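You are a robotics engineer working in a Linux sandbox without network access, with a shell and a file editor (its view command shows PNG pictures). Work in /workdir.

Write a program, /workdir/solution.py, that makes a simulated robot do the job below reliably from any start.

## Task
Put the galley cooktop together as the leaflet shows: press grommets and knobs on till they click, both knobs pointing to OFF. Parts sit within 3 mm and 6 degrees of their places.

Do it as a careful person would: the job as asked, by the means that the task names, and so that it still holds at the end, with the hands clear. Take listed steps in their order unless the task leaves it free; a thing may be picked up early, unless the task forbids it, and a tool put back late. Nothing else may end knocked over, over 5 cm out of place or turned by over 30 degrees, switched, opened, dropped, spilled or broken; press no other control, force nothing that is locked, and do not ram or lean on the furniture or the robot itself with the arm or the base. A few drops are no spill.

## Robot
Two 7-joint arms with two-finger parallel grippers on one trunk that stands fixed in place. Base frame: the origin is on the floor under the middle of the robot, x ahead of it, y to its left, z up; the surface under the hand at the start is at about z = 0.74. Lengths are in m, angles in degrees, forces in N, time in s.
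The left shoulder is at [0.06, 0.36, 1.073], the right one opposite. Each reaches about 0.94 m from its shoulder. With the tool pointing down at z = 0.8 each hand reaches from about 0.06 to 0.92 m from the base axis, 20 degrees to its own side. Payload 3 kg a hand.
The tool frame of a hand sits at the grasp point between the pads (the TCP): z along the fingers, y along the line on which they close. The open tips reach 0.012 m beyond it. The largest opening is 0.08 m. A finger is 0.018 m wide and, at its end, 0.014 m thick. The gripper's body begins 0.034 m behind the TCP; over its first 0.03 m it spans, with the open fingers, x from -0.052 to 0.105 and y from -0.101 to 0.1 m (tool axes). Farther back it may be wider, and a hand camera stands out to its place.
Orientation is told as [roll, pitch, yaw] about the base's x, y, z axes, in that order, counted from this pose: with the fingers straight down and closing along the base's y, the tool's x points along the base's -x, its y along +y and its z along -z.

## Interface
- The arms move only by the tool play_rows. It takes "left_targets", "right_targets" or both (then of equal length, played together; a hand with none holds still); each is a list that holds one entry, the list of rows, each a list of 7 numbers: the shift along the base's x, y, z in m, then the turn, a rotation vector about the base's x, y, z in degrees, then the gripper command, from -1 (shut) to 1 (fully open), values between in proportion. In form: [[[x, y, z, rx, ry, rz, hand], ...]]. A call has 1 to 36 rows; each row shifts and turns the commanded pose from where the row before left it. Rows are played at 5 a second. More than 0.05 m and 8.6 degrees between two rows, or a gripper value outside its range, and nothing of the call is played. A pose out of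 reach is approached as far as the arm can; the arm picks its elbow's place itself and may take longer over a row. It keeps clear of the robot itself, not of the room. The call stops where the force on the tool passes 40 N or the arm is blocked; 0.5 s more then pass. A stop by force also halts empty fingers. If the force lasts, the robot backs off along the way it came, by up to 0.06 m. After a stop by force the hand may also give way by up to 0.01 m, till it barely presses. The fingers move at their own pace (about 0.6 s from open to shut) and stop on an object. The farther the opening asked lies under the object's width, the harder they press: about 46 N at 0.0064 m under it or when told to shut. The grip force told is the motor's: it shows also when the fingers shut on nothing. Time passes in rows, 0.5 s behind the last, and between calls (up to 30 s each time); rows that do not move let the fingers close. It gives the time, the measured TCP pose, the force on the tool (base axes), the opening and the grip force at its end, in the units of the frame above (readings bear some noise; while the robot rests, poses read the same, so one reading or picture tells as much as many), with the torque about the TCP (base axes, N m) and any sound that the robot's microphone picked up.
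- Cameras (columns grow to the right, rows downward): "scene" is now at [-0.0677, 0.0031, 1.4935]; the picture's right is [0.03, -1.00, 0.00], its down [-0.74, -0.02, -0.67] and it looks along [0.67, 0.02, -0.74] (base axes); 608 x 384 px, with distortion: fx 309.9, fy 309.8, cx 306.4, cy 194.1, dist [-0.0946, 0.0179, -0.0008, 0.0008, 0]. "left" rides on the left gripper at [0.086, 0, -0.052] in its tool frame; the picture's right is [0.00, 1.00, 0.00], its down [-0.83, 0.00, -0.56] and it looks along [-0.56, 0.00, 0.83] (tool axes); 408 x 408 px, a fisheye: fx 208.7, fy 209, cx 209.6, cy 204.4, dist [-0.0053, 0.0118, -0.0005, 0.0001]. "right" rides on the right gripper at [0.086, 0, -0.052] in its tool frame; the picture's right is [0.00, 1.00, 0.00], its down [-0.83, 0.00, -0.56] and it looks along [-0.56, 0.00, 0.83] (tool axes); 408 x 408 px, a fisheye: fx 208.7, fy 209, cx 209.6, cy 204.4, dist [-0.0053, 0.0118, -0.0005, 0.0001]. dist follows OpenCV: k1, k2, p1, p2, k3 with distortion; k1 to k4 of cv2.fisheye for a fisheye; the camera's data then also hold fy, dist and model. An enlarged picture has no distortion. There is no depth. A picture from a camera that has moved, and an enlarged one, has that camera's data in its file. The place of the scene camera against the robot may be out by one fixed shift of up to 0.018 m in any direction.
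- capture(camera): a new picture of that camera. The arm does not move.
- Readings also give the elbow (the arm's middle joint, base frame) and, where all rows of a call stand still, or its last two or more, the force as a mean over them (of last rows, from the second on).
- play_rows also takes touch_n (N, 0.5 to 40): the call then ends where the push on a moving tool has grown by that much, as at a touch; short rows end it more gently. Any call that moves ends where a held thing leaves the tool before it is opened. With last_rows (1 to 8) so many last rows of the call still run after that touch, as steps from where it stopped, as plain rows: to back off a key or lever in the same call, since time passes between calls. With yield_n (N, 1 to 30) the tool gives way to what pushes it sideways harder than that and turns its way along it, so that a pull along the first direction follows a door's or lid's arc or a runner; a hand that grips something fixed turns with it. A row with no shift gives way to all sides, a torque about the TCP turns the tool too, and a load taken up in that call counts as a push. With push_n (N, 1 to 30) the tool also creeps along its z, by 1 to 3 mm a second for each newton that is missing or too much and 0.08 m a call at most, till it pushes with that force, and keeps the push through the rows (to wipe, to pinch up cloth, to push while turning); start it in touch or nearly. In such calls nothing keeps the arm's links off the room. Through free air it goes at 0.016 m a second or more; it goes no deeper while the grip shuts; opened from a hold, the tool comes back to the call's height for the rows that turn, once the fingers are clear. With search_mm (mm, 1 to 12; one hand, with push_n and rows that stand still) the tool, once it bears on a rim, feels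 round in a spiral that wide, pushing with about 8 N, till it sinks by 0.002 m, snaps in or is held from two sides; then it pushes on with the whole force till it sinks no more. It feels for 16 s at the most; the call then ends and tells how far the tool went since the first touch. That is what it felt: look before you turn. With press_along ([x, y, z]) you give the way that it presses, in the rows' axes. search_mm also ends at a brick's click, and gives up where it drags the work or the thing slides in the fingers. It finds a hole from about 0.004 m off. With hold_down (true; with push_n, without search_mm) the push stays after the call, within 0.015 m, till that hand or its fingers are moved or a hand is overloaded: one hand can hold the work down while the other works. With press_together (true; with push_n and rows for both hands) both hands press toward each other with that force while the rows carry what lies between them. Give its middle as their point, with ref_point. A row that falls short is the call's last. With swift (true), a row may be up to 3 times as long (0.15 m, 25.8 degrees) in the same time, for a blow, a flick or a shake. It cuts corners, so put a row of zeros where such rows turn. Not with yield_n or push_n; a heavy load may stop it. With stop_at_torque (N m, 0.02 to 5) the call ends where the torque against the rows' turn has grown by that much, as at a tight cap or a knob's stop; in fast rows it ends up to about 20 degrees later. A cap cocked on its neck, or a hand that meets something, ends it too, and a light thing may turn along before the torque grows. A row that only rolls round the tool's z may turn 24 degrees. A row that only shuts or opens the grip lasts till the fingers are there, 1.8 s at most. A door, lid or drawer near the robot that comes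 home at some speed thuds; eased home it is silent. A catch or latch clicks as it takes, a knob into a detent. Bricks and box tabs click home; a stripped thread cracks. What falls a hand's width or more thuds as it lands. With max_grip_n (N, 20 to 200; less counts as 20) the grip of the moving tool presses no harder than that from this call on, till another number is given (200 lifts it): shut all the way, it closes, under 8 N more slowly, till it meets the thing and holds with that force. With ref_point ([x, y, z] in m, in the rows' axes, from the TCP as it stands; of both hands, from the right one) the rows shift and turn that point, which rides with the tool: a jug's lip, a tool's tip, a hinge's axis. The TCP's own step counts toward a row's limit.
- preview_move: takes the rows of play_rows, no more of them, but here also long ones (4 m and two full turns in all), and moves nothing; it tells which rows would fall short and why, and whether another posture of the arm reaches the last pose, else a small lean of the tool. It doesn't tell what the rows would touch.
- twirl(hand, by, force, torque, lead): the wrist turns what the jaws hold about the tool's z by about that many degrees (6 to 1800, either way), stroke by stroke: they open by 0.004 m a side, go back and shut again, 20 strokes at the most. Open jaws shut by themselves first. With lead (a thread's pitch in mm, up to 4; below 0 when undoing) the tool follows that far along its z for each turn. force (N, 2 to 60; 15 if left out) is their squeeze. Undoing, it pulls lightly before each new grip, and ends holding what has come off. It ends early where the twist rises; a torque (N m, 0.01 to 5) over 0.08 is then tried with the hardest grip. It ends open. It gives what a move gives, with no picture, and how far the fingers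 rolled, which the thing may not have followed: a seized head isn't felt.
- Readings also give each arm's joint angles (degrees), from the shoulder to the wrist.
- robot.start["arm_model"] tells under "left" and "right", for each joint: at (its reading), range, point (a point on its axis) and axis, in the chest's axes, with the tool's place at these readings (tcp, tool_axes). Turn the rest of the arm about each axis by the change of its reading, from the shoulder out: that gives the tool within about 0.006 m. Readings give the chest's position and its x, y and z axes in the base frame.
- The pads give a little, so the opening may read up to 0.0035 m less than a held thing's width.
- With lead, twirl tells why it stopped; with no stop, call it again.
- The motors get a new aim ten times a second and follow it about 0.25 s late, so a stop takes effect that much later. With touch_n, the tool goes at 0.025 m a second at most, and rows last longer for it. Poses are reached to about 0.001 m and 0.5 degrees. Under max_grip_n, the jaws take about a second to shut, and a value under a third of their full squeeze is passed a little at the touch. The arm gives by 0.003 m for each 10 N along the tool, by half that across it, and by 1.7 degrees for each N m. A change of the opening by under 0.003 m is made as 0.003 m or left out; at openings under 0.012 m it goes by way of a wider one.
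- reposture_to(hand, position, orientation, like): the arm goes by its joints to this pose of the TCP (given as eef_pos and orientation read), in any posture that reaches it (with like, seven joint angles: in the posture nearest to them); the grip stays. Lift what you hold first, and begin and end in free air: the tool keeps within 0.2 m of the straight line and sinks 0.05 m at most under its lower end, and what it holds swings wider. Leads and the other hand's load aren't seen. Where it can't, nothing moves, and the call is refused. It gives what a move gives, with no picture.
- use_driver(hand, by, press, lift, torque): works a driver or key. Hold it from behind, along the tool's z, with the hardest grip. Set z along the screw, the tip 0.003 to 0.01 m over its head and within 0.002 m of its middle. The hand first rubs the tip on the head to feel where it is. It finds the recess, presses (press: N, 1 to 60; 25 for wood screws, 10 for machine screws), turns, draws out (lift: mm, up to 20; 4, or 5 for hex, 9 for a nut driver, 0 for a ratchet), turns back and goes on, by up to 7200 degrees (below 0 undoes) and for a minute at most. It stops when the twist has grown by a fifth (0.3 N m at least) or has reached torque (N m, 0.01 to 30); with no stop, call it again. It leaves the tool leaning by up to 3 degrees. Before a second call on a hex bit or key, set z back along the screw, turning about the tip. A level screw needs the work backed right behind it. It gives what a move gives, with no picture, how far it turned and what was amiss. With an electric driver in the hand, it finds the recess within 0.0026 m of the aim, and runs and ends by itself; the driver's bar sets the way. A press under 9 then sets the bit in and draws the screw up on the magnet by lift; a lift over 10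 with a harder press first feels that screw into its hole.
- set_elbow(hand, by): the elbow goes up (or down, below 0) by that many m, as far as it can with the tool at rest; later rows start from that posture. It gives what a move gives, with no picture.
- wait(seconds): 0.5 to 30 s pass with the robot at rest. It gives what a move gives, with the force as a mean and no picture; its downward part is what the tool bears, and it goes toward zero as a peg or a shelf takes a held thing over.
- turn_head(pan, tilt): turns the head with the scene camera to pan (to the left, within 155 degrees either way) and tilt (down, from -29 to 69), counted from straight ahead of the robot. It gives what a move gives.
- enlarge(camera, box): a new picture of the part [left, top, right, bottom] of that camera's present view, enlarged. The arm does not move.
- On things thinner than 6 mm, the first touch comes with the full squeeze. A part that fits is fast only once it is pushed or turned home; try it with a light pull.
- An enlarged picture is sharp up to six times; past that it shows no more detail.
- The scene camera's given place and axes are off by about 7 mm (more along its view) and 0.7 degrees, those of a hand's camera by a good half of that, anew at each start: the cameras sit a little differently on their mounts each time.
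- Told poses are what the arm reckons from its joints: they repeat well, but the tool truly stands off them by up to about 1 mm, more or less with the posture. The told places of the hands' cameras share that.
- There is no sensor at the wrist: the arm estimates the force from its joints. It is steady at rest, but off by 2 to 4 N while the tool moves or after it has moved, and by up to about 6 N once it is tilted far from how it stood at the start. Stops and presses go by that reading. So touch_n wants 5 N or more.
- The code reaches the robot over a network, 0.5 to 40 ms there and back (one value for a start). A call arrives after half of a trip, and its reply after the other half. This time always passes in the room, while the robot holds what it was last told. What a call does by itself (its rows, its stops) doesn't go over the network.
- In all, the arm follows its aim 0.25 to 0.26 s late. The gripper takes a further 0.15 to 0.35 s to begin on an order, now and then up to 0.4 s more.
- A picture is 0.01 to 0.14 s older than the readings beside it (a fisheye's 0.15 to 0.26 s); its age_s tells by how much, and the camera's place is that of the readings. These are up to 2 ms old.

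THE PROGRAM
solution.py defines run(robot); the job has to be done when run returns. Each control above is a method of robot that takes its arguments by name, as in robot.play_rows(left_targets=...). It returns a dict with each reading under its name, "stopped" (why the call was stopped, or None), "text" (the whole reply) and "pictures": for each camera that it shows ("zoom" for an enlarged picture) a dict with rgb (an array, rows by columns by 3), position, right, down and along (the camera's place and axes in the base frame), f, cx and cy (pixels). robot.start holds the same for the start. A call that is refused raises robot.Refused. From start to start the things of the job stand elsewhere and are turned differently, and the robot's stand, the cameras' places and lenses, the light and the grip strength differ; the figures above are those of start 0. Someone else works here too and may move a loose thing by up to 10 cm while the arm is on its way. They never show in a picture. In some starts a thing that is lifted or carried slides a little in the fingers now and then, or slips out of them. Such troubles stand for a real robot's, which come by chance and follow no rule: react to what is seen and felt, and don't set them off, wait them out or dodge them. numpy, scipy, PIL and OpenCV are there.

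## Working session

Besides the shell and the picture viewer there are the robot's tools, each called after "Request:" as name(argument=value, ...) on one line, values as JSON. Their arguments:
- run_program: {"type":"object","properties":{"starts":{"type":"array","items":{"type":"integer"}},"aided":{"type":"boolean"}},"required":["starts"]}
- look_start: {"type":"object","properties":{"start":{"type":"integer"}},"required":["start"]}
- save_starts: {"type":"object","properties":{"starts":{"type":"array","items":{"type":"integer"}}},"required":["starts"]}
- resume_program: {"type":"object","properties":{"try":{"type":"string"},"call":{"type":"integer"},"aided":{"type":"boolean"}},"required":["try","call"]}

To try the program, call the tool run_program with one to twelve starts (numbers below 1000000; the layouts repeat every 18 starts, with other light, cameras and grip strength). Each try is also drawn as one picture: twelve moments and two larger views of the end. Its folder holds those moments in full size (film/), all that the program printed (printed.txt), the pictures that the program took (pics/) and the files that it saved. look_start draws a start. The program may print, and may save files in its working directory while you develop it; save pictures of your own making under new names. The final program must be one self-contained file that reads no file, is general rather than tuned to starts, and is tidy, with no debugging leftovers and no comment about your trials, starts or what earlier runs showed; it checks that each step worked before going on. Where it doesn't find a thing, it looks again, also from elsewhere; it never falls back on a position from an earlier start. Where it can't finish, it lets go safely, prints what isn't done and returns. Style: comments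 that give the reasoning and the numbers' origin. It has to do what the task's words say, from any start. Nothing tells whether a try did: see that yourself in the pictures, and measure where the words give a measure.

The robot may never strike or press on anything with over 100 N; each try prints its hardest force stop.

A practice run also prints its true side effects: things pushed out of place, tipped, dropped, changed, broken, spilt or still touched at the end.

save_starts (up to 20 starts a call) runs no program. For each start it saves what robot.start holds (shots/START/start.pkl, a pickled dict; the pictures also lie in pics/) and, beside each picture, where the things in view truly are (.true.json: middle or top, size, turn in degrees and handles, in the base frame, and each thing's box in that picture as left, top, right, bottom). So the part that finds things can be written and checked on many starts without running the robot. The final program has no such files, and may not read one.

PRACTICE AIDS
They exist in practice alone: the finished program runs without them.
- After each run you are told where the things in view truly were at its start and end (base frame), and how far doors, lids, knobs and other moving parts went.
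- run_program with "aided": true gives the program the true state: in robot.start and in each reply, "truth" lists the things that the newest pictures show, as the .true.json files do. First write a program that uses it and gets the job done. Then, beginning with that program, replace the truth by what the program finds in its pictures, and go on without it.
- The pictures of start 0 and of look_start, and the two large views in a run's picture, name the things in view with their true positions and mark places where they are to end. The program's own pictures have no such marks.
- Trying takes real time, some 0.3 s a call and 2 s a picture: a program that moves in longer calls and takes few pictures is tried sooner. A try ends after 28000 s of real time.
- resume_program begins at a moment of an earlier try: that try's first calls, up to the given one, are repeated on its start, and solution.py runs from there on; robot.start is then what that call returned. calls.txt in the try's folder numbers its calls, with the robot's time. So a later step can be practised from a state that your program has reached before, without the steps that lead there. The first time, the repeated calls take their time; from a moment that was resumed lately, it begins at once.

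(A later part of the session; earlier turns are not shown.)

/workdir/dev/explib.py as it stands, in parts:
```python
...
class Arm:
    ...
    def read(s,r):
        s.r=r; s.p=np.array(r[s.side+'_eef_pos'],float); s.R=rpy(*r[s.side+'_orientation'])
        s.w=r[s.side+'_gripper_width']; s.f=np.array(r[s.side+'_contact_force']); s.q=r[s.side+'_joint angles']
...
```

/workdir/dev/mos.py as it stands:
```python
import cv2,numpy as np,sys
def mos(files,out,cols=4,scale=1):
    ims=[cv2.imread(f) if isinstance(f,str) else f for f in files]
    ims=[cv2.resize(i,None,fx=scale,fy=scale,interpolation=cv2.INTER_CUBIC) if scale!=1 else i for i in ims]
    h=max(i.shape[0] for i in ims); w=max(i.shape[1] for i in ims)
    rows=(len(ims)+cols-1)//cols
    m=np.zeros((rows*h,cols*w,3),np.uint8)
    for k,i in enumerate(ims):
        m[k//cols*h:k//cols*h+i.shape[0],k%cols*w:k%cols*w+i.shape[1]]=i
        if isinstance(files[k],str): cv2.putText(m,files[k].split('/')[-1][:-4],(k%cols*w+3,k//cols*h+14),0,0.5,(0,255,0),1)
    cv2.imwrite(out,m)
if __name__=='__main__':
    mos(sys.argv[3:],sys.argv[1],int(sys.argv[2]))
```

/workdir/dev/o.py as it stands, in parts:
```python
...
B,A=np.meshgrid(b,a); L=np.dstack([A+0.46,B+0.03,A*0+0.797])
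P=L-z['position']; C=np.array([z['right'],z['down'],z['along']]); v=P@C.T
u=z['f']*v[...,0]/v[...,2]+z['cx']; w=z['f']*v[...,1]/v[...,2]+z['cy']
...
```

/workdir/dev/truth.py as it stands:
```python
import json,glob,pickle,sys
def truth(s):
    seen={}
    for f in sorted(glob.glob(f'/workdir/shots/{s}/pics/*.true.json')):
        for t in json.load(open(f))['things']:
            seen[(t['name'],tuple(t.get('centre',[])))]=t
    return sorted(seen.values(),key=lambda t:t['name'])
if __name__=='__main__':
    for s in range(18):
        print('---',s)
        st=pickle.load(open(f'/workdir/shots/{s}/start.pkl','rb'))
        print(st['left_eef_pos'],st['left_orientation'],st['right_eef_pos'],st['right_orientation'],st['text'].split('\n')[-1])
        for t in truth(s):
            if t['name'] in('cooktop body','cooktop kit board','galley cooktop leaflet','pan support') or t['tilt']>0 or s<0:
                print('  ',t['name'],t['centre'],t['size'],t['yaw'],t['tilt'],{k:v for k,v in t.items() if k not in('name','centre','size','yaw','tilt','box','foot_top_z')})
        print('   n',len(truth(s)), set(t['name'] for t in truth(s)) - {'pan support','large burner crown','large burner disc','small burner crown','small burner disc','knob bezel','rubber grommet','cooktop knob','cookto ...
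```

View /workdir/dev/m.png

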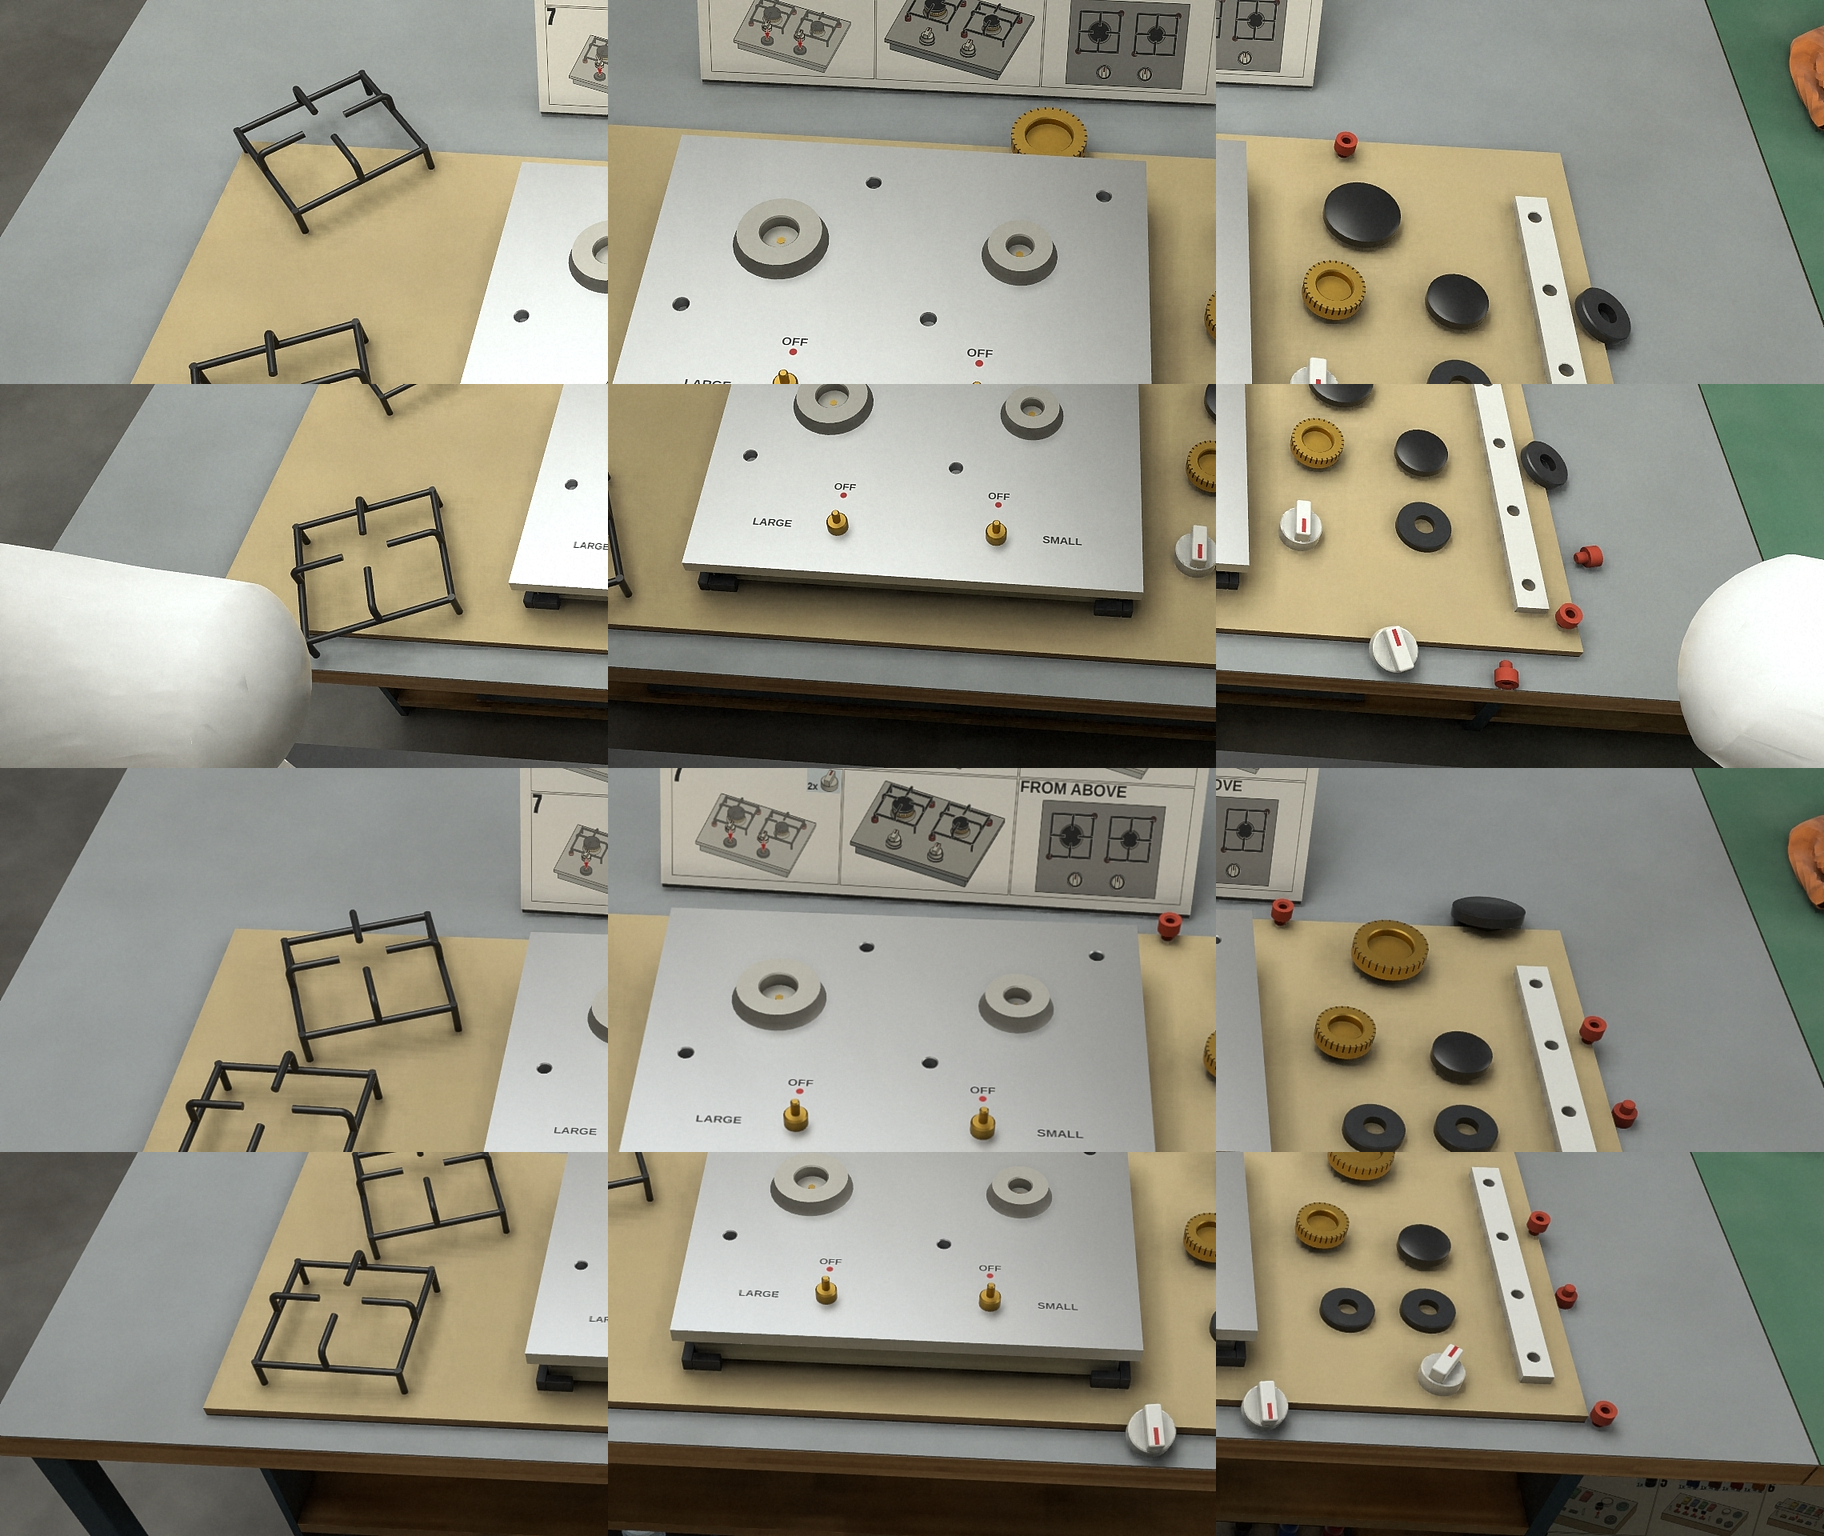

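View /workdir/dev/m2.png

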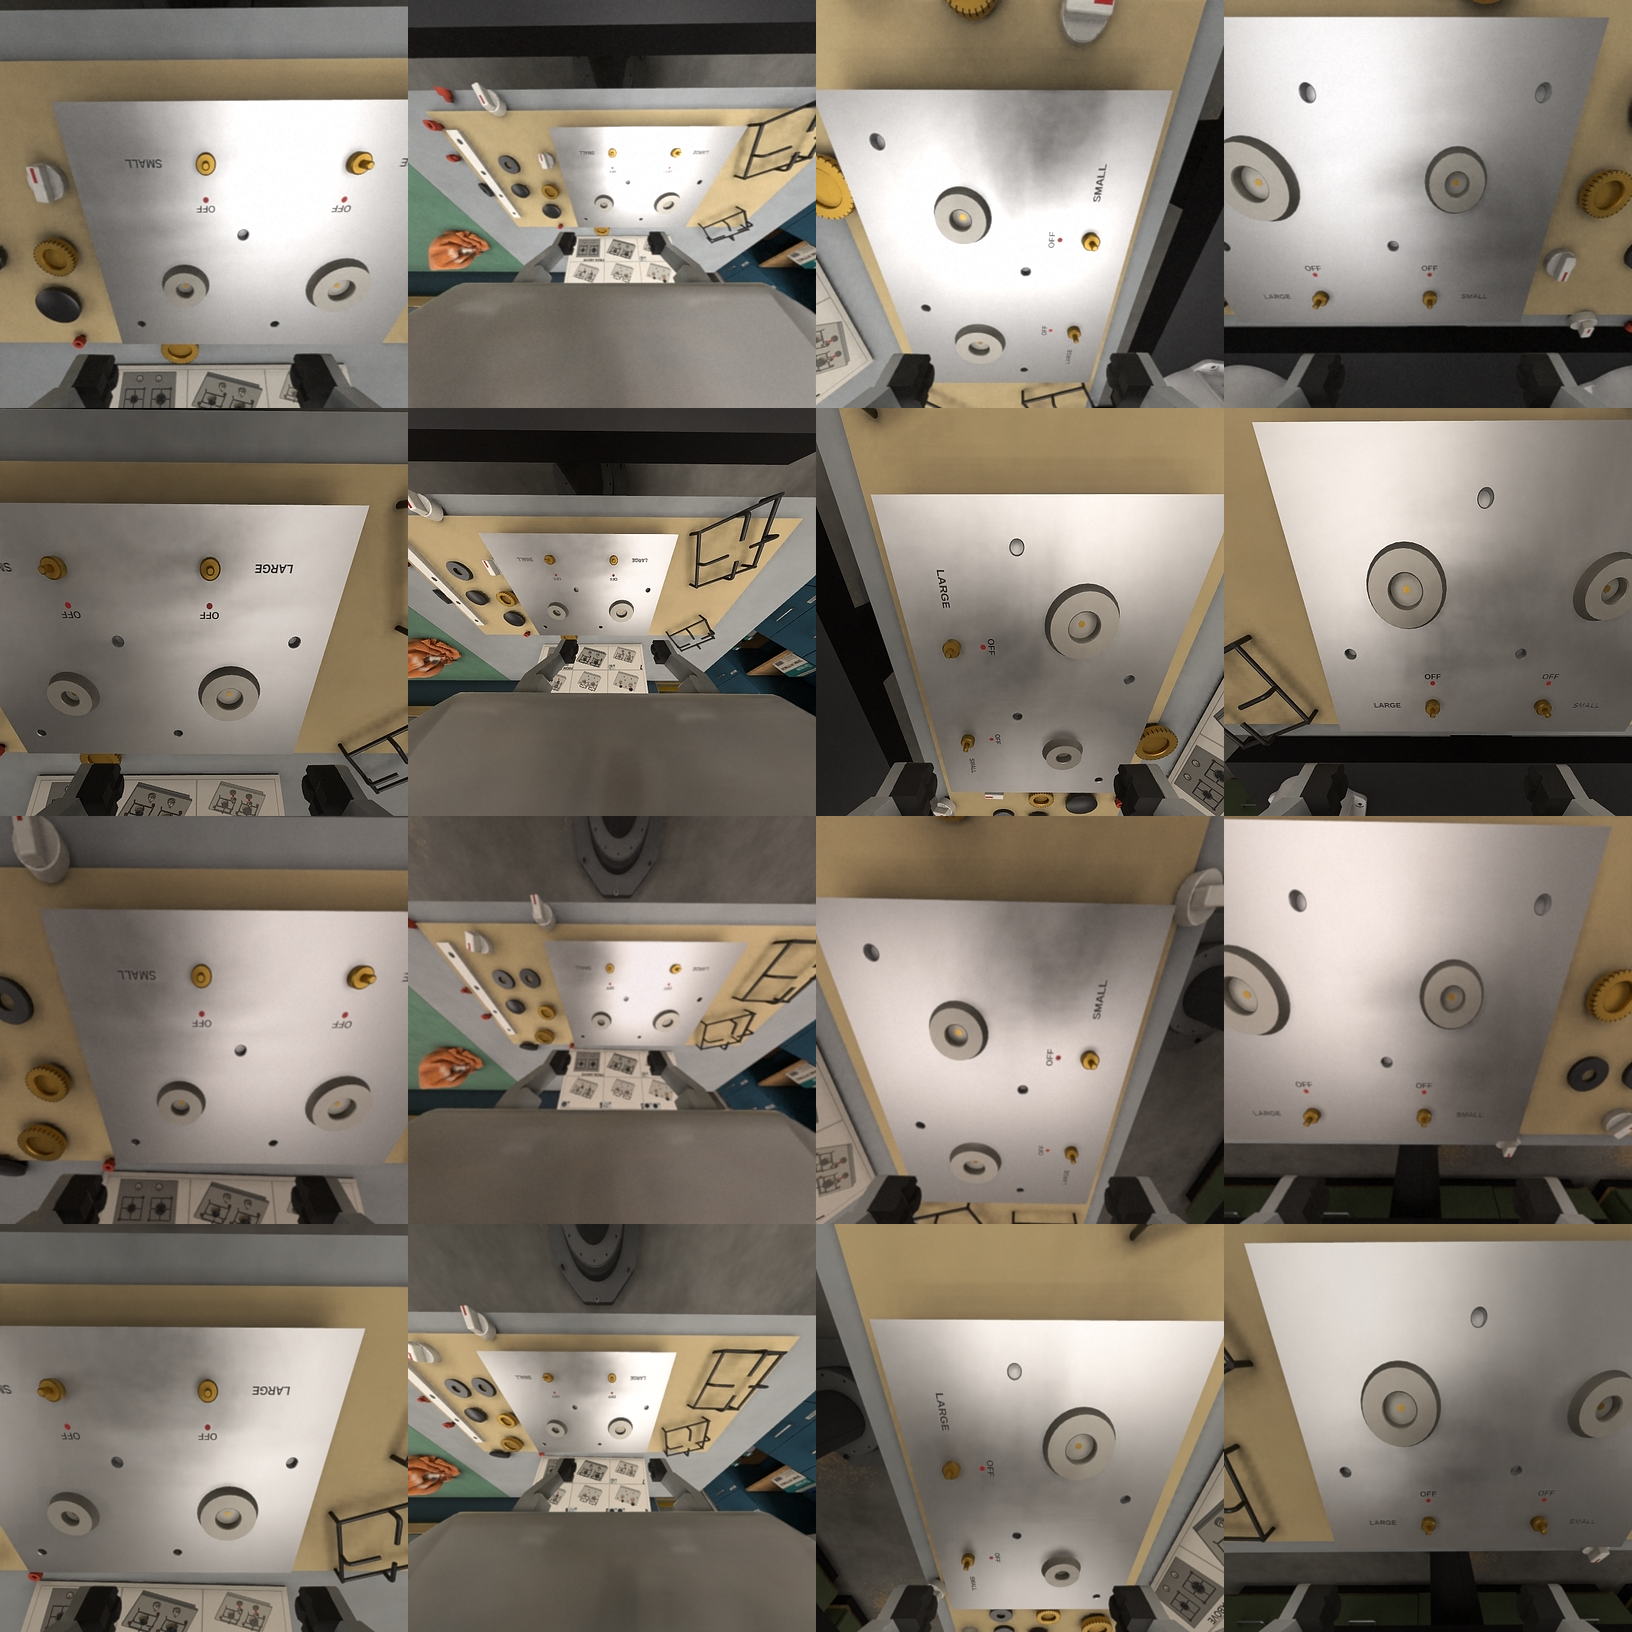

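```bash
mkdir -p /workdir/src; cd /workdir; cat > src/a_geometry.py <<'E'
import cv2
import numpy as np
from scipy import ndimage
from scipy.spatial.transform import Rotation

MM = 0.001
DEG = np.pi / 180
UP = np.array([0.0, 0.0, 1.0])


# ---------------------------------------------------------------------------
# Poses: 4 x 4 matrices, lengths in m, angles in radians
# ---------------------------------------------------------------------------

def pose(at=(0, 0, 0), turn=(0, 0, 0)):
    """The pose with this origin and this rotation vector."""
    T = np.eye(4)
    T[:3, :3] = cv2.Rodrigues(np.array(turn, float))[0]
    T[:3, 3] = at
    return T


def yawed(angle):
    return pose(turn=(0, 0, angle))


def nudged(T, shift, turn=(0, 0, 0)):
    """T shifted, and turned about its own origin, both in the outer frame's axes."""
    new = pose(T[:3, 3] + shift, turn)
    new[:3, :3] = new[:3, :3] @ T[:3, :3]
    return new


def inverse(T):
    return np.linalg.inv(T)


def carry(T, points):
    return np.asarray(points) @ T[:3, :3].T + T[:3, 3]


def unit(v):
    return v / (np.linalg.norm(v, axis=-1, keepdims=True) + 1e-12)


def angle_between(a, b):
    return np.arccos(np.clip(np.sum(unit(a) * unit(b), axis=-1), -1, 1))


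def turn_between(A, B):
    """The rotation vector, in the outer frame's axes, that turns A into B."""
    return Rotation.from_matrix(B[:3, :3] @ A[:3, :3].T).as_rotvec()


def lean_of(axis):
    """The shortest rotation vector that takes the vertical to this axis."""
    side = np.cross(UP, axis) + [1e-9, 0, 0]
    return unit(side) * angle_between(UP, axis)


def wrapped(angle):
    return (angle + np.pi) % (2 * np.pi) - np.pi


E
cat > src/b_shapes.py <<'E'
# ---------------------------------------------------------------------------
# Shapes: the edges that a camera sees of a thing
# ---------------------------------------------------------------------------

def ring(x, y, z, radius):
    """The corners of a level circle."""
    a = np.linspace(0, 2 * np.pi, 73)
    return np.column_stack([x + radius * np.cos(a), y + radius * np.sin(a), np.full(73, z)])


def rectangle(x0, x1, y0, y1, z):
    return np.array([(x0, y0, z), (x1, y0, z), (x1, y1, z), (x0, y1, z), (x0, y0, z)], float)


def along_line(corners, step):
    """Evenly spaced points on a polyline, with its direction at each."""
    corners = np.asarray(corners, float)
    legs = np.diff(corners, axis=0)
    run = np.r_[0, np.cumsum(np.linalg.norm(legs, axis=1))]
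    count = max(int(round(run[-1] / step)), 1)
    s = (np.arange(count) + 0.5) * run[-1] / count
    leg = np.clip(np.searchsorted(run, s) - 1, 0, len(legs) - 1)
    ways = unit(legs)[leg]
    return corners[leg] + ways * (s - run[leg])[:, None], ways


class Shape:
    """A thing made of turned pieces, boxes and round wires, all given in mm.

    lathes: (x, y, outer, bore), with both profiles as (z, radius) pairs from below.
    boxes:  (low corner, high corner); they only hide what is behind them.
    wires:  (start, end, radius).
    lines:  polylines that show as edges.
    """

    def __init__(self, step, lathes=(), boxes=(), wires=(), lines=()):
        self.step = step * MM
        self.lathes = [(np.array([x, y]) * MM, np.array(outer, float) * MM,
                        np.array(bore or [(0, 0)], float) * MM) for x, y, outer, bore in lathes]
        self.boxes = [np.array(box, float) * MM for box in boxes]
        self.wires = [(*along_line(np.array([a, b]) * MM, self.step), radius * MM)
                      for a, b, radius in wires]
        curves = [np.array(line, float) * MM for line in lines]
        for middle, outer, bore in self.lathes:
            curves += [ring(*middle, z, radius) for z, radius in (*outer, *bore) if radius > 0]
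        samples = [along_line(curve, self.step) for curve in curves]
        self.points = np.vstack([p for p, _ in samples] or [np.zeros((0, 3))])
        self.ways = np.vstack([w for _, w in samples] or [np.zeros((0, 3))])
        self.cloud = np.vstack([self.points] + [p for p, _, _ in self.wires])
        self.middle = (self.cloud.min(0) + self.cloud.max(0)) / 2
        self.radius = np.linalg.norm(self.cloud - self.middle, axis=1).max()

    def hides(self, points, eye):
        """Whether this shape stands between each point and the eye (own frame)."""
        skin = 0.25 * MM                    # so that an edge doesn't hide itself
        rays = unit(eye - points)
        hidden = np.zeros(len(points), bool)
        for low, high in self.boxes:
            a, b = (np.array([low + skin, high - skin])[:, None] - points) / (rays + 1e-12)
            enter, leave = np.minimum(a, b).max(1), np.maximum(a, b).min(1)
            hidden |= leave > np.maximum(enter, 0)
        for middle, outer, bore in self.lathes:
            # Follow each ray through the slab that the turned piece lies in.
            a, b = (outer[[0, -1], :1] - points[:, 2]) / (rays[:, 2] + 1e-12)
            nearest = np.sum((np.r_[middle, outer[:, 0].mean()] - points) * rays, axis=1)
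            size = np.hypot(outer[:, 1].max(), np.ptp(outer[:, 0]) / 2)
            enter = np.maximum(np.maximum(np.minimum(a, b), nearest - size), 0)
            leave = np.minimum(np.maximum(a, b), nearest + size)
            t = enter[:, None] + (leave - enter)[:, None] * np.linspace(0.03, 0.97, 14)
            q = points[:, None] + t[..., None] * rays[:, None]
            r, z = np.hypot(q[..., 0] - middle[0], q[..., 1] - middle[1]), q[..., 2]
            inside = enter[:, None] < leave[:, None]
            for level in (z - skin, z + skin):
                hollow = np.interp(level, *bore.T, left=0, right=0)
                inside = inside & (r < np.interp(level, *outer.T, left=0, right=0) - skin) \
                    & ((hollow == 0) | (r > hollow + skin))
            hidden |= inside.any(1)
        return hidden

    def edges(self, eye):
        """Points and directions of the edges and outlines seen from the eye (own frame)."""
        points, ways = [self.points], [self.ways]
        for middle, outer, _ in self.lathes:
            offset = eye[:2] - middle
            for (z0, r0), (z1, r1) in zip(outer, outer[1:]):
                if z1 - z0 < 2 * MM:
                    continue
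                # The outline of a cone lies where its tangent plane holds the eye.
                cosine = (r0 + (r1 - r0) * (eye[2] - z0) / (z1 - z0)) / (np.hypot(*offset) + 1e-9)
                for side in (-1, 1) if abs(cosine) < 1 else ():
                    a = np.arctan2(offset[1], offset[0]) + side * np.arccos(cosine)
                    spoke = np.array([np.cos(a), np.sin(a)])
                    p, w = along_line([(*(middle + r0 * spoke), z0), (*(middle + r1 * spoke), z1)],
                                      self.step)
                    points.append(p)
                    ways.append(w)
        for p, w, radius in self.wires:
            side = unit(np.cross(w, eye - p)) * radius
            points += [p + side, p - side]
            ways += [w, w]
        points, ways = np.vstack(points), np.vstack(ways)
        seen = ~self.hides(points, eye)
        return points[seen], ways[seen]


E
cat > src/d_vision.py <<'E'
# ---------------------------------------------------------------------------
# Vision: laying shapes on the edges of a picture
# ---------------------------------------------------------------------------

def camera_pose(picture):
    """The camera's pose as the robot tells it."""
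    T = pose(picture["position"])
    axes = np.column_stack([picture["right"], picture["down"], picture["along"]])
    T[:3, :3] = Rotation.from_matrix(axes).as_matrix()
    return T


class View:
    """An enlarged picture (it has no distortion) with its camera's pose."""

    def __init__(self, picture, mount=np.eye(4), screens=()):
        self.rgb = np.asarray(picture["rgb"], np.float32)
        self.size = np.array(self.rgb.shape[1::-1])
        self.f, self.centre = picture["f"], np.array([picture["cx"], picture["cy"]])
        self.told = camera_pose(picture)
        self.camera = self.told @ mount     # mount: how the camera truly sits against the told pose
        self.screens = list(screens)        # (shape, pose) of what may be in the way
        self.tensors = {}

    def pixels(self, seen):
        """Pixels of points given in the camera's frame."""
        return self.centre + self.f * seen[..., :2] / np.maximum(seen[..., 2:], 1e-3)

    def project(self, points):
        return self.pixels(carry(inverse(self.camera), points))

    def point_at(self, pixel, height):
        """Where a pixel's ray meets the level plane at this height."""
        ray = self.camera[:3, :3] @ np.r_[(np.asarray(pixel) - self.centre) / self.f, 1]
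        return self.camera[:3, 3] + ray * (height - self.camera[2, 3]) / ray[2]

    def scale_at(self, point):
        """Pixels per metre."""
        return self.f / max(carry(inverse(self.camera), point)[2], 0.02)

    def shows(self, pixels, border=2):
        return np.all((pixels > border) & (pixels < self.size - 1 - border), axis=-1)

    def contrast(self, pixels, normals, blur=1.0):
        """The colour step across edges of these normals, as a share of the brightness there."""
        blur = 1.4 ** round(np.log(max(blur, 1.0)) / np.log(1.4))
        if blur not in self.tensors:
            smooth = cv2.GaussianBlur(self.rgb, (0, 0), blur)
            gx, gy = (cv2.Sobel(smooth, cv2.CV_32F, *order) * (blur / 3.2) for order in ((1, 0), (0, 1)))
            self.tensors[blur] = np.dstack([(gx * gx).mean(2), (gx * gy).mean(2), (gy * gy).mean(2),
                                            cv2.blur(smooth.mean(2), (5, 5)) + 25])
        xx, xy, yy, light = np.moveaxis(
            cv2.remap(self.tensors[blur], pixels.astype(np.float32), None, cv2.INTER_LINEAR), -1, 0)
        nx, ny = normals[:, :1], normals[:, 1:]
        across = np.maximum(nx * nx * xx + 2 * nx * ny * xy + ny * ny * yy, 0)
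        step = np.sqrt(across) - 1.5 * np.sqrt(np.maximum(xx + yy - across, 0))
        return np.maximum(step, 0), np.maximum(light, 25)


def outline(shape, view, seen_as):
    """A shape's visible edges: own points, pixels, normals, and the length (m) each stands for.

    seen_as is the shape's pose in the camera's frame.
    """
    points, ways = shape.edges(inverse(seen_as)[:3, 3])
    seen = carry(seen_as, points)
    pixels = view.pixels(seen)
    tangents = view.pixels(carry(seen_as, points + ways * shape.step)) - pixels
    keep = view.shows(pixels) & (seen[:, 2] > 0.02)
    for screen, T in view.screens:
        to_screen = inverse(T) @ view.camera
        keep[keep] = ~screen.hides(carry(to_screen, seen[keep]), to_screen[:3, 3])
    lengths = np.minimum(np.linalg.norm(tangents, axis=1) * seen[:, 2] / view.f, shape.step)
    return points[keep], pixels[keep], unit(tangents[keep, ::-1] * [1, -1]), lengths[keep]


def belief(step, light):
    """0 to 1: how surely a colour step is an edge. Grain and shading stay under some 4 %."""
    share = (step / light) ** 2
    return share / (share + 0.05 ** 2)


def nearest_edges(view, pixels, normals, reach):
    """For each pixel, the offset along its normal to the likeliest edge, and the belief in it."""
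    offsets = np.linspace(-reach, reach, 21)
    step, light = view.contrast(pixels[:, None] + offsets[:, None] * normals[:, None], normals, reach / 7)
    inner = step[:, 1:-1]
    peak = (inner >= step[:, :-2]) & (inner > step[:, 2:])
    sure = belief(inner, light[:, 1:-1]) * peak
    best = np.argmax(sure * inner ** 0.3 * np.exp(-1.5 * (offsets[1:-1] / reach) ** 2), axis=1)
    row = np.arange(len(pixels))
    a, b, c = (step[row, best + k] for k in range(3))
    between = np.clip(0.5 * (a - c) / np.minimum(a - 2 * b + c, -1e-6), -0.5, 0.5)
    return offsets[best + 1] + between * reach / 10, sure[row, best]


def settle(pairs, seen_as, spread, reaches):
    """Robust least squares of shapes' edges on pictures' edges.

    pairs are (shape, view). seen_as(x) gives each shape's pose in its camera's frame for the
    unknowns x, which start at zero and are expected within spread. Each round looks for edges
    within the next of reaches (m). Returns x.
    """
    spread = np.array(spread, float)
    x = np.zeros(len(spread))
    for reach in reaches:
        matches = []
        for k, ((shape, view), T) in enumerate(zip(pairs, seen_as(x))):
            points, pixels, normals, lengths = outline(shape, view, T)
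            if len(points) < 3:
                continue
            scale = view.f / np.median(carry(T, points)[:, 2])
            span = max(reach * scale, 2.5)
            offsets, sure = nearest_edges(view, pixels, normals, span)
            # Neighbouring points err together: 4 mm of edge count as one measurement.
            noise = max(0.12 * span, 0.08 * MM * scale)
            matches.append((k, view, points, normals / noise, pixels + offsets[:, None] * normals,
                            sure * lengths / (4 * MM)))
        if not matches:
            break

        def misfit(values):
            poses = seen_as(values)
            return np.concatenate([np.sum((view.pixels(carry(poses[k], points)) - found) * normals, axis=1)
                                   for k, view, points, normals, found, _ in matches])

        weights, errors = np.concatenate([match[-1] for match in matches]), misfit(x)
        slopes = np.column_stack([(misfit(x + 1e-5 * e) - errors) / 1e-5 for e in np.eye(len(x))])
        change = np.zeros(len(x))
        for width in (5, 3, 2, 2):
            trust = weights / (1 + ((errors + slopes @ change) / width) ** 2) ** 2
            change = -np.linalg.solve(slopes.T * trust @ slopes + np.diag(spread ** -2),
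                                      slopes.T * trust @ errors + x / spread ** 2)
        x += change
    return x


def fit(shape, T, views, spread, reaches, axes=np.eye(3)):
    """The pose near T that lays the shape on the views' edges.

    spread: how far it may shift along (mm) and turn about (degrees) the given axes.
    """
    middle = carry(T, shape.middle)
    cameras = [inverse(view.camera) for view in views]

    def moved(x):
        return pose(middle + axes @ x[:3], axes @ x[3:]) @ pose(-middle) @ T

    return moved(settle([(shape, view) for view in views], lambda x: [c @ moved(x) for c in cameras],
                        np.array(spread) * ([MM] * 3 + [DEG] * 3), np.array(reaches) * MM))


def support(shape, T, views):
    """The length (m) of the shape's edges that the views bear out, and the length in view."""
    found = total = 0.0
    for view in views:
        _, pixels, normals, lengths = outline(shape, view, inverse(view.camera) @ T)
        if len(pixels):
            slack = max(0.35 * MM * view.scale_at(carry(T, shape.middle)), 0.9)
            offsets, sure = nearest_edges(view, pixels, normals, 2.5 * slack)
            found += np.sum(lengths * sure * np.exp(-0.5 * (offsets / slack) ** 2))
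            total += lengths.sum()
    return found, total


E
cat > dev/common.py <<'E'
import pickle,sys,glob,time
sys.path.insert(0,'/workdir/dev')
from mos import mos
def load(*names):
    g={}
    exec(compile(''.join(open(f).read() for f in sorted(glob.glob('/workdir/src/*.py')) if not names or f.split('/')[-1][0] in names),'src','exec'),g)
    return g
def draw(g,view,items,scale=2,crop=None):
    import cv2,numpy as np
    im=cv2.resize(view.rgb.astype('u1')[...,::-1],None,fx=scale,fy=scale,interpolation=cv2.INTER_CUBIC)
    for shape,T in items:
        _,px,_,_=g['outline'](shape,view,g['inverse'](view.camera)@T)
        for p in px: cv2.circle(im,tuple(int(round(v*16)) for v in (p+0.5)*scale-0.5),12,(0,255,0),-1,cv2.LINE_AA,4)
    return im
E
cat > dev/dims.py <<'E'
from common import *
g=load('a','b','d'); globals().update(g)
def body(d):
    lathes=[(d['bx'],d['by'],[(0,d['lr0']),(d['bh'],d['lr1'])],[(d['bh']-d['bc'],d['lb']),(d['bh'],d['lb']+d['bc'])]),
            (d['bx'],-d['by'],[(0,d['sr0']),(d['bh'],d['sr1'])],[(d['bh']-d['bc'],d['sb']),(d['bh'],d['sb']+d['bc'])])]
    for s in(1,-1): lathes.append((d['kx'],s*d['ky'],[(0,d['cr']),(d['ch']-d['cc'],d['cr']),(d['ch'],d['cr']-d['cc']),(d['ch']+.01,d['sr']),(d['sh']-d['sc'],d['sr']),(d['sh'],d['sr']-d['sc'])],None))
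    lines=[rectangle(-125,125,-170,170,0)]+[ring(d['bx']+s*d['hd'],y-s*d['hd'],0,d['hr']) for s in(1,-1) for y in(d['by'],-d['by'])]+[ring(d['dx'],s*d['ky'],0,d['dr']) for s in (1,-1)]
    return Shape(2,lathes,lines=lines)
d=dict(bx=30,by=80,lr0=32,lr1=29,sr0=25,sr1=22,bh=10,bc=1,lb=12.5,sb=9,kx=-88,ky=60,cr=7.5,ch=9,cc=1,sr=3,sh=20,sc=1,hd=57,hr=6,dx=-60,dr=2.3)
def optimize(make,d,keys,pairs_of,spread,reaches):
    """alternate: pose settle, then dims by numeric normal-offset LSQ"""
    x=np.zeros(len(spread))
    for reach in reaches:
        sh=make(d); views,seen=pairs_of
        x0=x.copy(); x=x0+settle([(sh,v) for v in views],lambda y:seen(x0+y),spread,[reach*MM]*2)
        from scipy.spatial import cKDTree
        Js=[];Es=[];Ws=[]
        alt=[make(dict(d,**{k:d[k]+0.02})) for k in keys]
        for i,(v,T) in enumerate(zip(views,seen(x))):
            p,px,n,l=outline(sh,v,T)
            if len(p)<3: continue
            sc=v.f/np.median(carry(T,p)[:,2]); span=max(reach*MM*sc,2.5); off,sure=nearest_edges(v,px,n,span)
            J=[]
            for a in alt:
                q,_=a.edges(inverse(T)[:3,3]); dist,j=cKDTree(q).query(p); J.append(np.where(dist<0.4*MM,np.sum((v.pixels(carry(T,q[j]))-px)*n,1)/0.02,0))
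            for e in np.eye(len(x)): J.append(np.sum((v.pixels(carry(seen(x+1e-5*e)[i],p))-px)*n,1)/1e-5)
            Js.append(np.array(J).T);Es.append(-off);Ws.append(sure*l/0.004)
        J=np.vstack(Js);E=np.concatenate(Es);W=np.concatenate(Ws); c=np.zeros(J.shape[1])
        for w in(3,2,1,1):
            t=W/(1+((E+J@c)/w)**2)**2; c=-np.linalg.solve(J.T*t@J+np.diag(np.r_[np.full(len(keys),1.),np.array(spread)**-2.]),J.T*t@E)
        for k,v in zip(keys,c): d[k]+=v
        x=x+c[len(keys):]
    print({k:round(float(d[k]),2) for k in keys},'rms px',np.sqrt(np.average((E+J@c)**2,weights=t)).round(2))
    return x
if __name__=='__main__':
    views=[View(pickle.load(open(f,'rb'))) for f in sorted(glob.glob('/workdir/runs/005_start3/body*.pkl'))]
    T0=pose((0.46,0.03,0.797))
    def seen(x): 
        T=nudged(T0,x[:3],(0,0,x[3])); m=pose(x[4:7],x[7:10]); return [inverse(v.told@m)@T for v in views]
    sp=[.01,.01,.01,.02,.005,.005,.005,.01,.01,.01]
    x=settle([(body(d),v) for v in views],seen,sp,np.array([8,8,5,4,3,2])*MM); print(x*1000)
    x0=x; x=x0+optimize(body,d,list(d),(views,lambda y:seen(x0+y)),sp,[2,2,1.5,1,1,.7,.7]); print((x*1000).round(2))
    m=pose(x[4:7],x[7:10]); T=nudged(T0,x[:3],(0,0,x[3])); pickle.dump((m,T),open('/workdir/dev/cal3.pkl','wb'))
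    for v in views: v.camera=v.told@m
    for v in views[::4]: print(((inverse(T)@fit(body(d),T,[v],[2,2,2,.5,.5,.5],[1,1,.7]))[:3,3]*1000).round(2))
    vs=[View(pickle.load(open(f'/workdir/runs/004_start3/{n}.pkl','rb')),m) for n in('shaft','sbase','hole')]+[views[i] for i in(1,7,19)]
    mos([draw(g,v,[(body(d),fit(body(d),T,[v],[2,2,.2,.01,.01,.01],[2,1,1,.7]))],1.5) for v in vs],'/workdir/dev/m.png',3)
E
cd dev; time python3 dims.py
```

```text
[  1.99087436  -0.89736673  -0.404421    12.19698524  -2.43904362
  -0.28492017  -0.21512416  -8.87259904   1.43906795 -17.11211108]
{'bx': 31.94, 'by': 81.96, 'lr0': 32.75, 'lr1': 28.98, 'sr0': 25.72, 'sr1': 21.96, 'bh': 10.81, 'bc': 0.08, 'lb': 13.82, 'sb': 9.85, 'kx': -85.98, 'ky': 59.97, 'cr': 7.94, 'ch': 9.23, 'cc': 0.89, 'sr': 2.93, 'sh': 20.17, 'sc': 1.01, 'hd': 57.42, 'hr': 5.59, 'dx': -57.54, 'dr': 2.45} rms px 0.4
[  1.87  -0.96  -0.25  12.15  -2.99   0.02  -0.45  -8.15   2.71 -16.8 ]
[-0.27 -0.14 -0.19]
[-0.16 -0.33 -0.01]
[ 0.19  0.02 -0.49]
[-0.17  0.16 -0.15]
[-0.41 -0.63  0.16]
[ 0.57 -0.12 -0.03]
[-0.18  0.43  0.16]
real	0m32.856s
user	0m31.002s
sys	0m0.574s
```

View /workdir/dev/m.png

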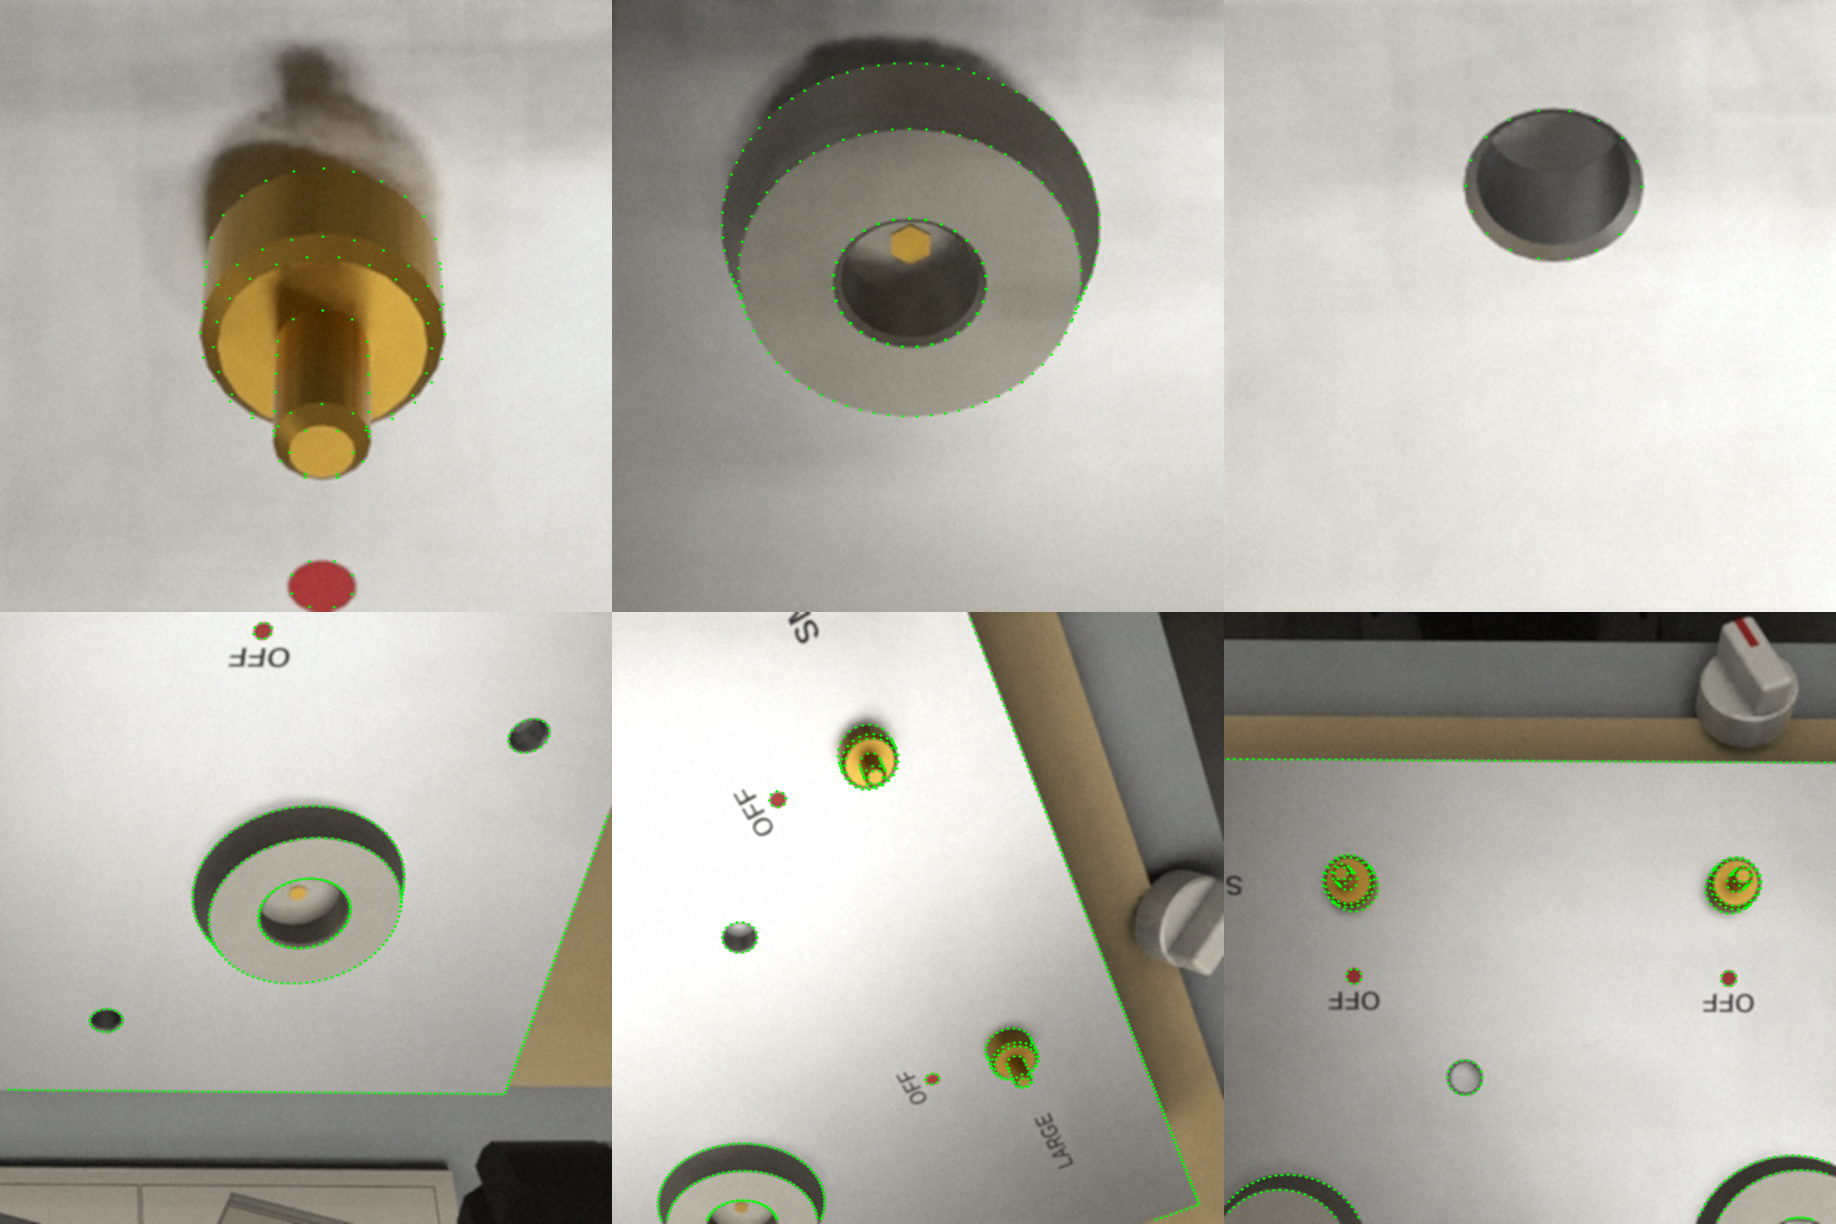

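```bash
cd /workdir; cat > src/c_kit.py <<'E'
# ---------------------------------------------------------------------------
# The kit, in mm, as measured in enlarged pictures. The cooktop's frame has its origin in the
# middle of the top plate, x from the knobs to the burners, y toward the large burner.
# ---------------------------------------------------------------------------

BURNERS = {"large": (32, 82), "small": (32, -82)}
FOOT = 57.5                                 # a pan support's feet, from its middle in x and y
HOLES = [(x + s * FOOT, y - s * FOOT) for x, y in BURNERS.values() for s in (1, -1)]
SPINDLES = [(-86, 60), (-86, -60)]

COOKTOP = Shape(
    3,
    lathes=[(*BURNERS["large"], [(0, 33), (11, 29)], [(10.9, 14), (11, 14)]),
            (*BURNERS["small"], [(0, 26), (11, 22)], [(10.9, 10), (11, 10)]),
            *[(x, y, [(0, 8), (8.1, 8), (9, 7), (9.01, 3), (19, 3), (20, 2)], None) for x, y in SPINDLES]],
    lines=[rectangle(-125, 125, -170, 170, 0), *[ring(x, y, 0, 5.7) for x, y in HOLES],
           *[ring(x + 28.5, y, 0, 2.5) for x, y in SPINDLES]])


E
cat > dev/he.py <<'E'
from common import *
g=load('a','b','c','d'); globals().update(g)
from scipy.optimize import least_squares
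from truth import truth
np.set_printoptions(suppress=True,precision=2,linewidth=200)
def vec(T): return np.r_[T[:3,3]*1000,Rotation.from_matrix(T[:3,:3]).as_rotvec()*1000]
m,T=pickle.load(open('cal3.pkl','rb'))
for k in range(7):
    vs=[View(pickle.load(open(f,'rb')),m) for f in sorted(glob.glob(f'/workdir/runs/005_start3/body{k}*.pkl'))]
    Tk=fit(COOKTOP,T,vs,[5,5,5,2,2,2],[2,1,1,.7])
    true_cam=pose((0.46,0.03,0.797))@inverse(Tk)@vs[0].camera
    print(k,vec(inverse(vs[0].told)@true_cam))
for s in (1,5,9,11,12,17):
    d=pickle.load(open(f'/workdir/runs/007_start{s}/data.pkl','rb'))
    B=[t for t in truth(s) if t['name']=='cooktop body'][0]['centre']; T0=pose((B[0],B[1],0.797))
    for side in('right','left'):
        for i in(0,2,3):
            v=View(d[side][i]); Tk=T0
            for r in([10,10,8,6],[4,3,2,1,1]): Tk=fit(COOKTOP,Tk,[v],[6,6,6,1,1,1],r)
            print(s,side,vec(inverse(v.told)@T0@inverse(Tk)@v.camera),np.array(support(COOKTOP,Tk,[v])))
E
cd dev; time python3 he.py
```

```text
0 [ 1.   -0.58 -1.76 -5.52 -6.47 -6.74]
1 [ 0.49  0.15 -0.61 -7.95 -1.84 -5.59]
2 [ -0.35   0.85  -0.02 -10.39  -2.52  -5.73]
3 [ -1.4   -1.92  -1.75 -10.03  -5.66  -6.02]
4 [ 1.07 -0.66 -1.05 -4.94 -4.44 -6.42]
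5 [-0.03  1.18 -0.81 -7.62 -0.23 -5.81]
6 [ 0.13 -0.51 -1.9  -5.92 -5.75 -5.97]
1 right [ 1.27  4.84  1.65 -2.3   8.49  4.24] [1.47 2.14]
1 right [-1.72  4.05  1.07 -0.24 12.63 -2.47] [1.74 2.33]
1 right [-0.58  8.62  5.73 41.93  6.89  7.5 ] [1.05 1.95]
1 left [-2.34 -2.36  4.31 -5.02  9.25  5.03] [1.63 2.15]
1 left [-0.53 -0.65  5.51 -1.48  1.97  8.56] [1.72 2.34]
1 left [ 0.3   4.33  8.39 34.36  3.54  8.71] [1.22 2.12]
5 right [ 2.56 -2.73  0.41  0.24 -5.27 -2.1 ] [1.46 2.12]
5 right [ 0.1  -1.26  0.99 -0.88  4.29 -6.27] [1.76 2.33]
5 right [-0.09  1.63  4.35 18.64  4.84 -5.43] [1.29 2.04]
5 left [-5.94  0.08 -0.46 -2.63 -4.74 -0.18] [1.6 2.2]
5 left [-4.43  0.15 -1.06 -0.32 -8.15  3.16] [1.57 2.33]
5 left [-4.96  3.19  2.72 24.4  -7.56  2.63] [1.28 2.08]
9 right [ -4.43   3.12   0.85   0.22 -14.72  -2.49] [1.51 2.09]
9 right [ -0.12 -15.41   5.56 -49.8  -11.83  -6.36] [0.67 2.28]
9 right [-5.25  5.77  3.22 27.95 -8.65 -6.54] [1.35 2.17]
9 left [-2.46 -1.42 -1.2  -0.4  -6.95  0.51] [1.64 2.18]
9 left [ -0.65   0.09  -0.64  -1.01 -12.48   4.97] [1.71 2.35]
9 left [ -0.03   3.97   3.36  24.6  -10.37   3.94] [1.34 2.08]
11 right [ 1.46  2.41 -4.   -1.29 -5.84  4.51] [1.49 2.14]
11 right [-1.34  2.24 -3.5  -1.72  0.5  -1.42] [1.8  2.35]
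11 right [-0.74  6.03  0.16 36.69 -1.5  -1.35] [1.23 2.14]
11 left [-4.19  1.51 -0.51 -0.96  3.47 -3.95] [1.73 2.18]
11 left [-2.07  2.8  -0.05  3.67 -0.44 -0.31] [1.82 2.35]
11 left [-1.46  6.3   3.59 39.22 -3.22 -2.86] [1.29 2.11]
12 right [  4.68   2.59   3.25   7.56  -0.27 -10.47] [1.46 2.13]
12 right [  1.18   2.14   3.28   9.46   4.5  -14.53] [1.76 2.33]
12 right [ 1.69  4.8   6.37 35.93 10.   -0.49] [1.2  2.02]
12 left [-2.92 -2.2  -1.36  0.82  5.87 -3.64] [1.7  2.18]
12 left [-0.05 -0.34 -2.72  2.24  5.35 -3.94] [1.73 2.36]
12 left [ 1.03  2.71  0.96 27.33  1.86  1.43] [1.37 2.16]
17 right [ 3.13  5.24  5.64  7.5  -1.    2.67] [1.51 2.12]
17 right [ 1.22  4.98  6.03  5.81  7.17 -3.8 ] [1.72 2.32]
17 right [ 0.74 12.01 10.19 55.6   7.81 -0.55] [1.04 1.8 ]
17 left [ 1.05  2.02  2.13 -3.37  4.24 -0.09] [1.59 2.15]
17 left [ 3.81  3.41  2.35  0.04 -4.43  3.73] [1.8  2.36]
17 left [ 3.26  8.17  7.71 43.56 -3.74  4.3 ] [1.09 2.09]
real	0m8.495s
user	0m5.919s
sys	0m0.365s
```

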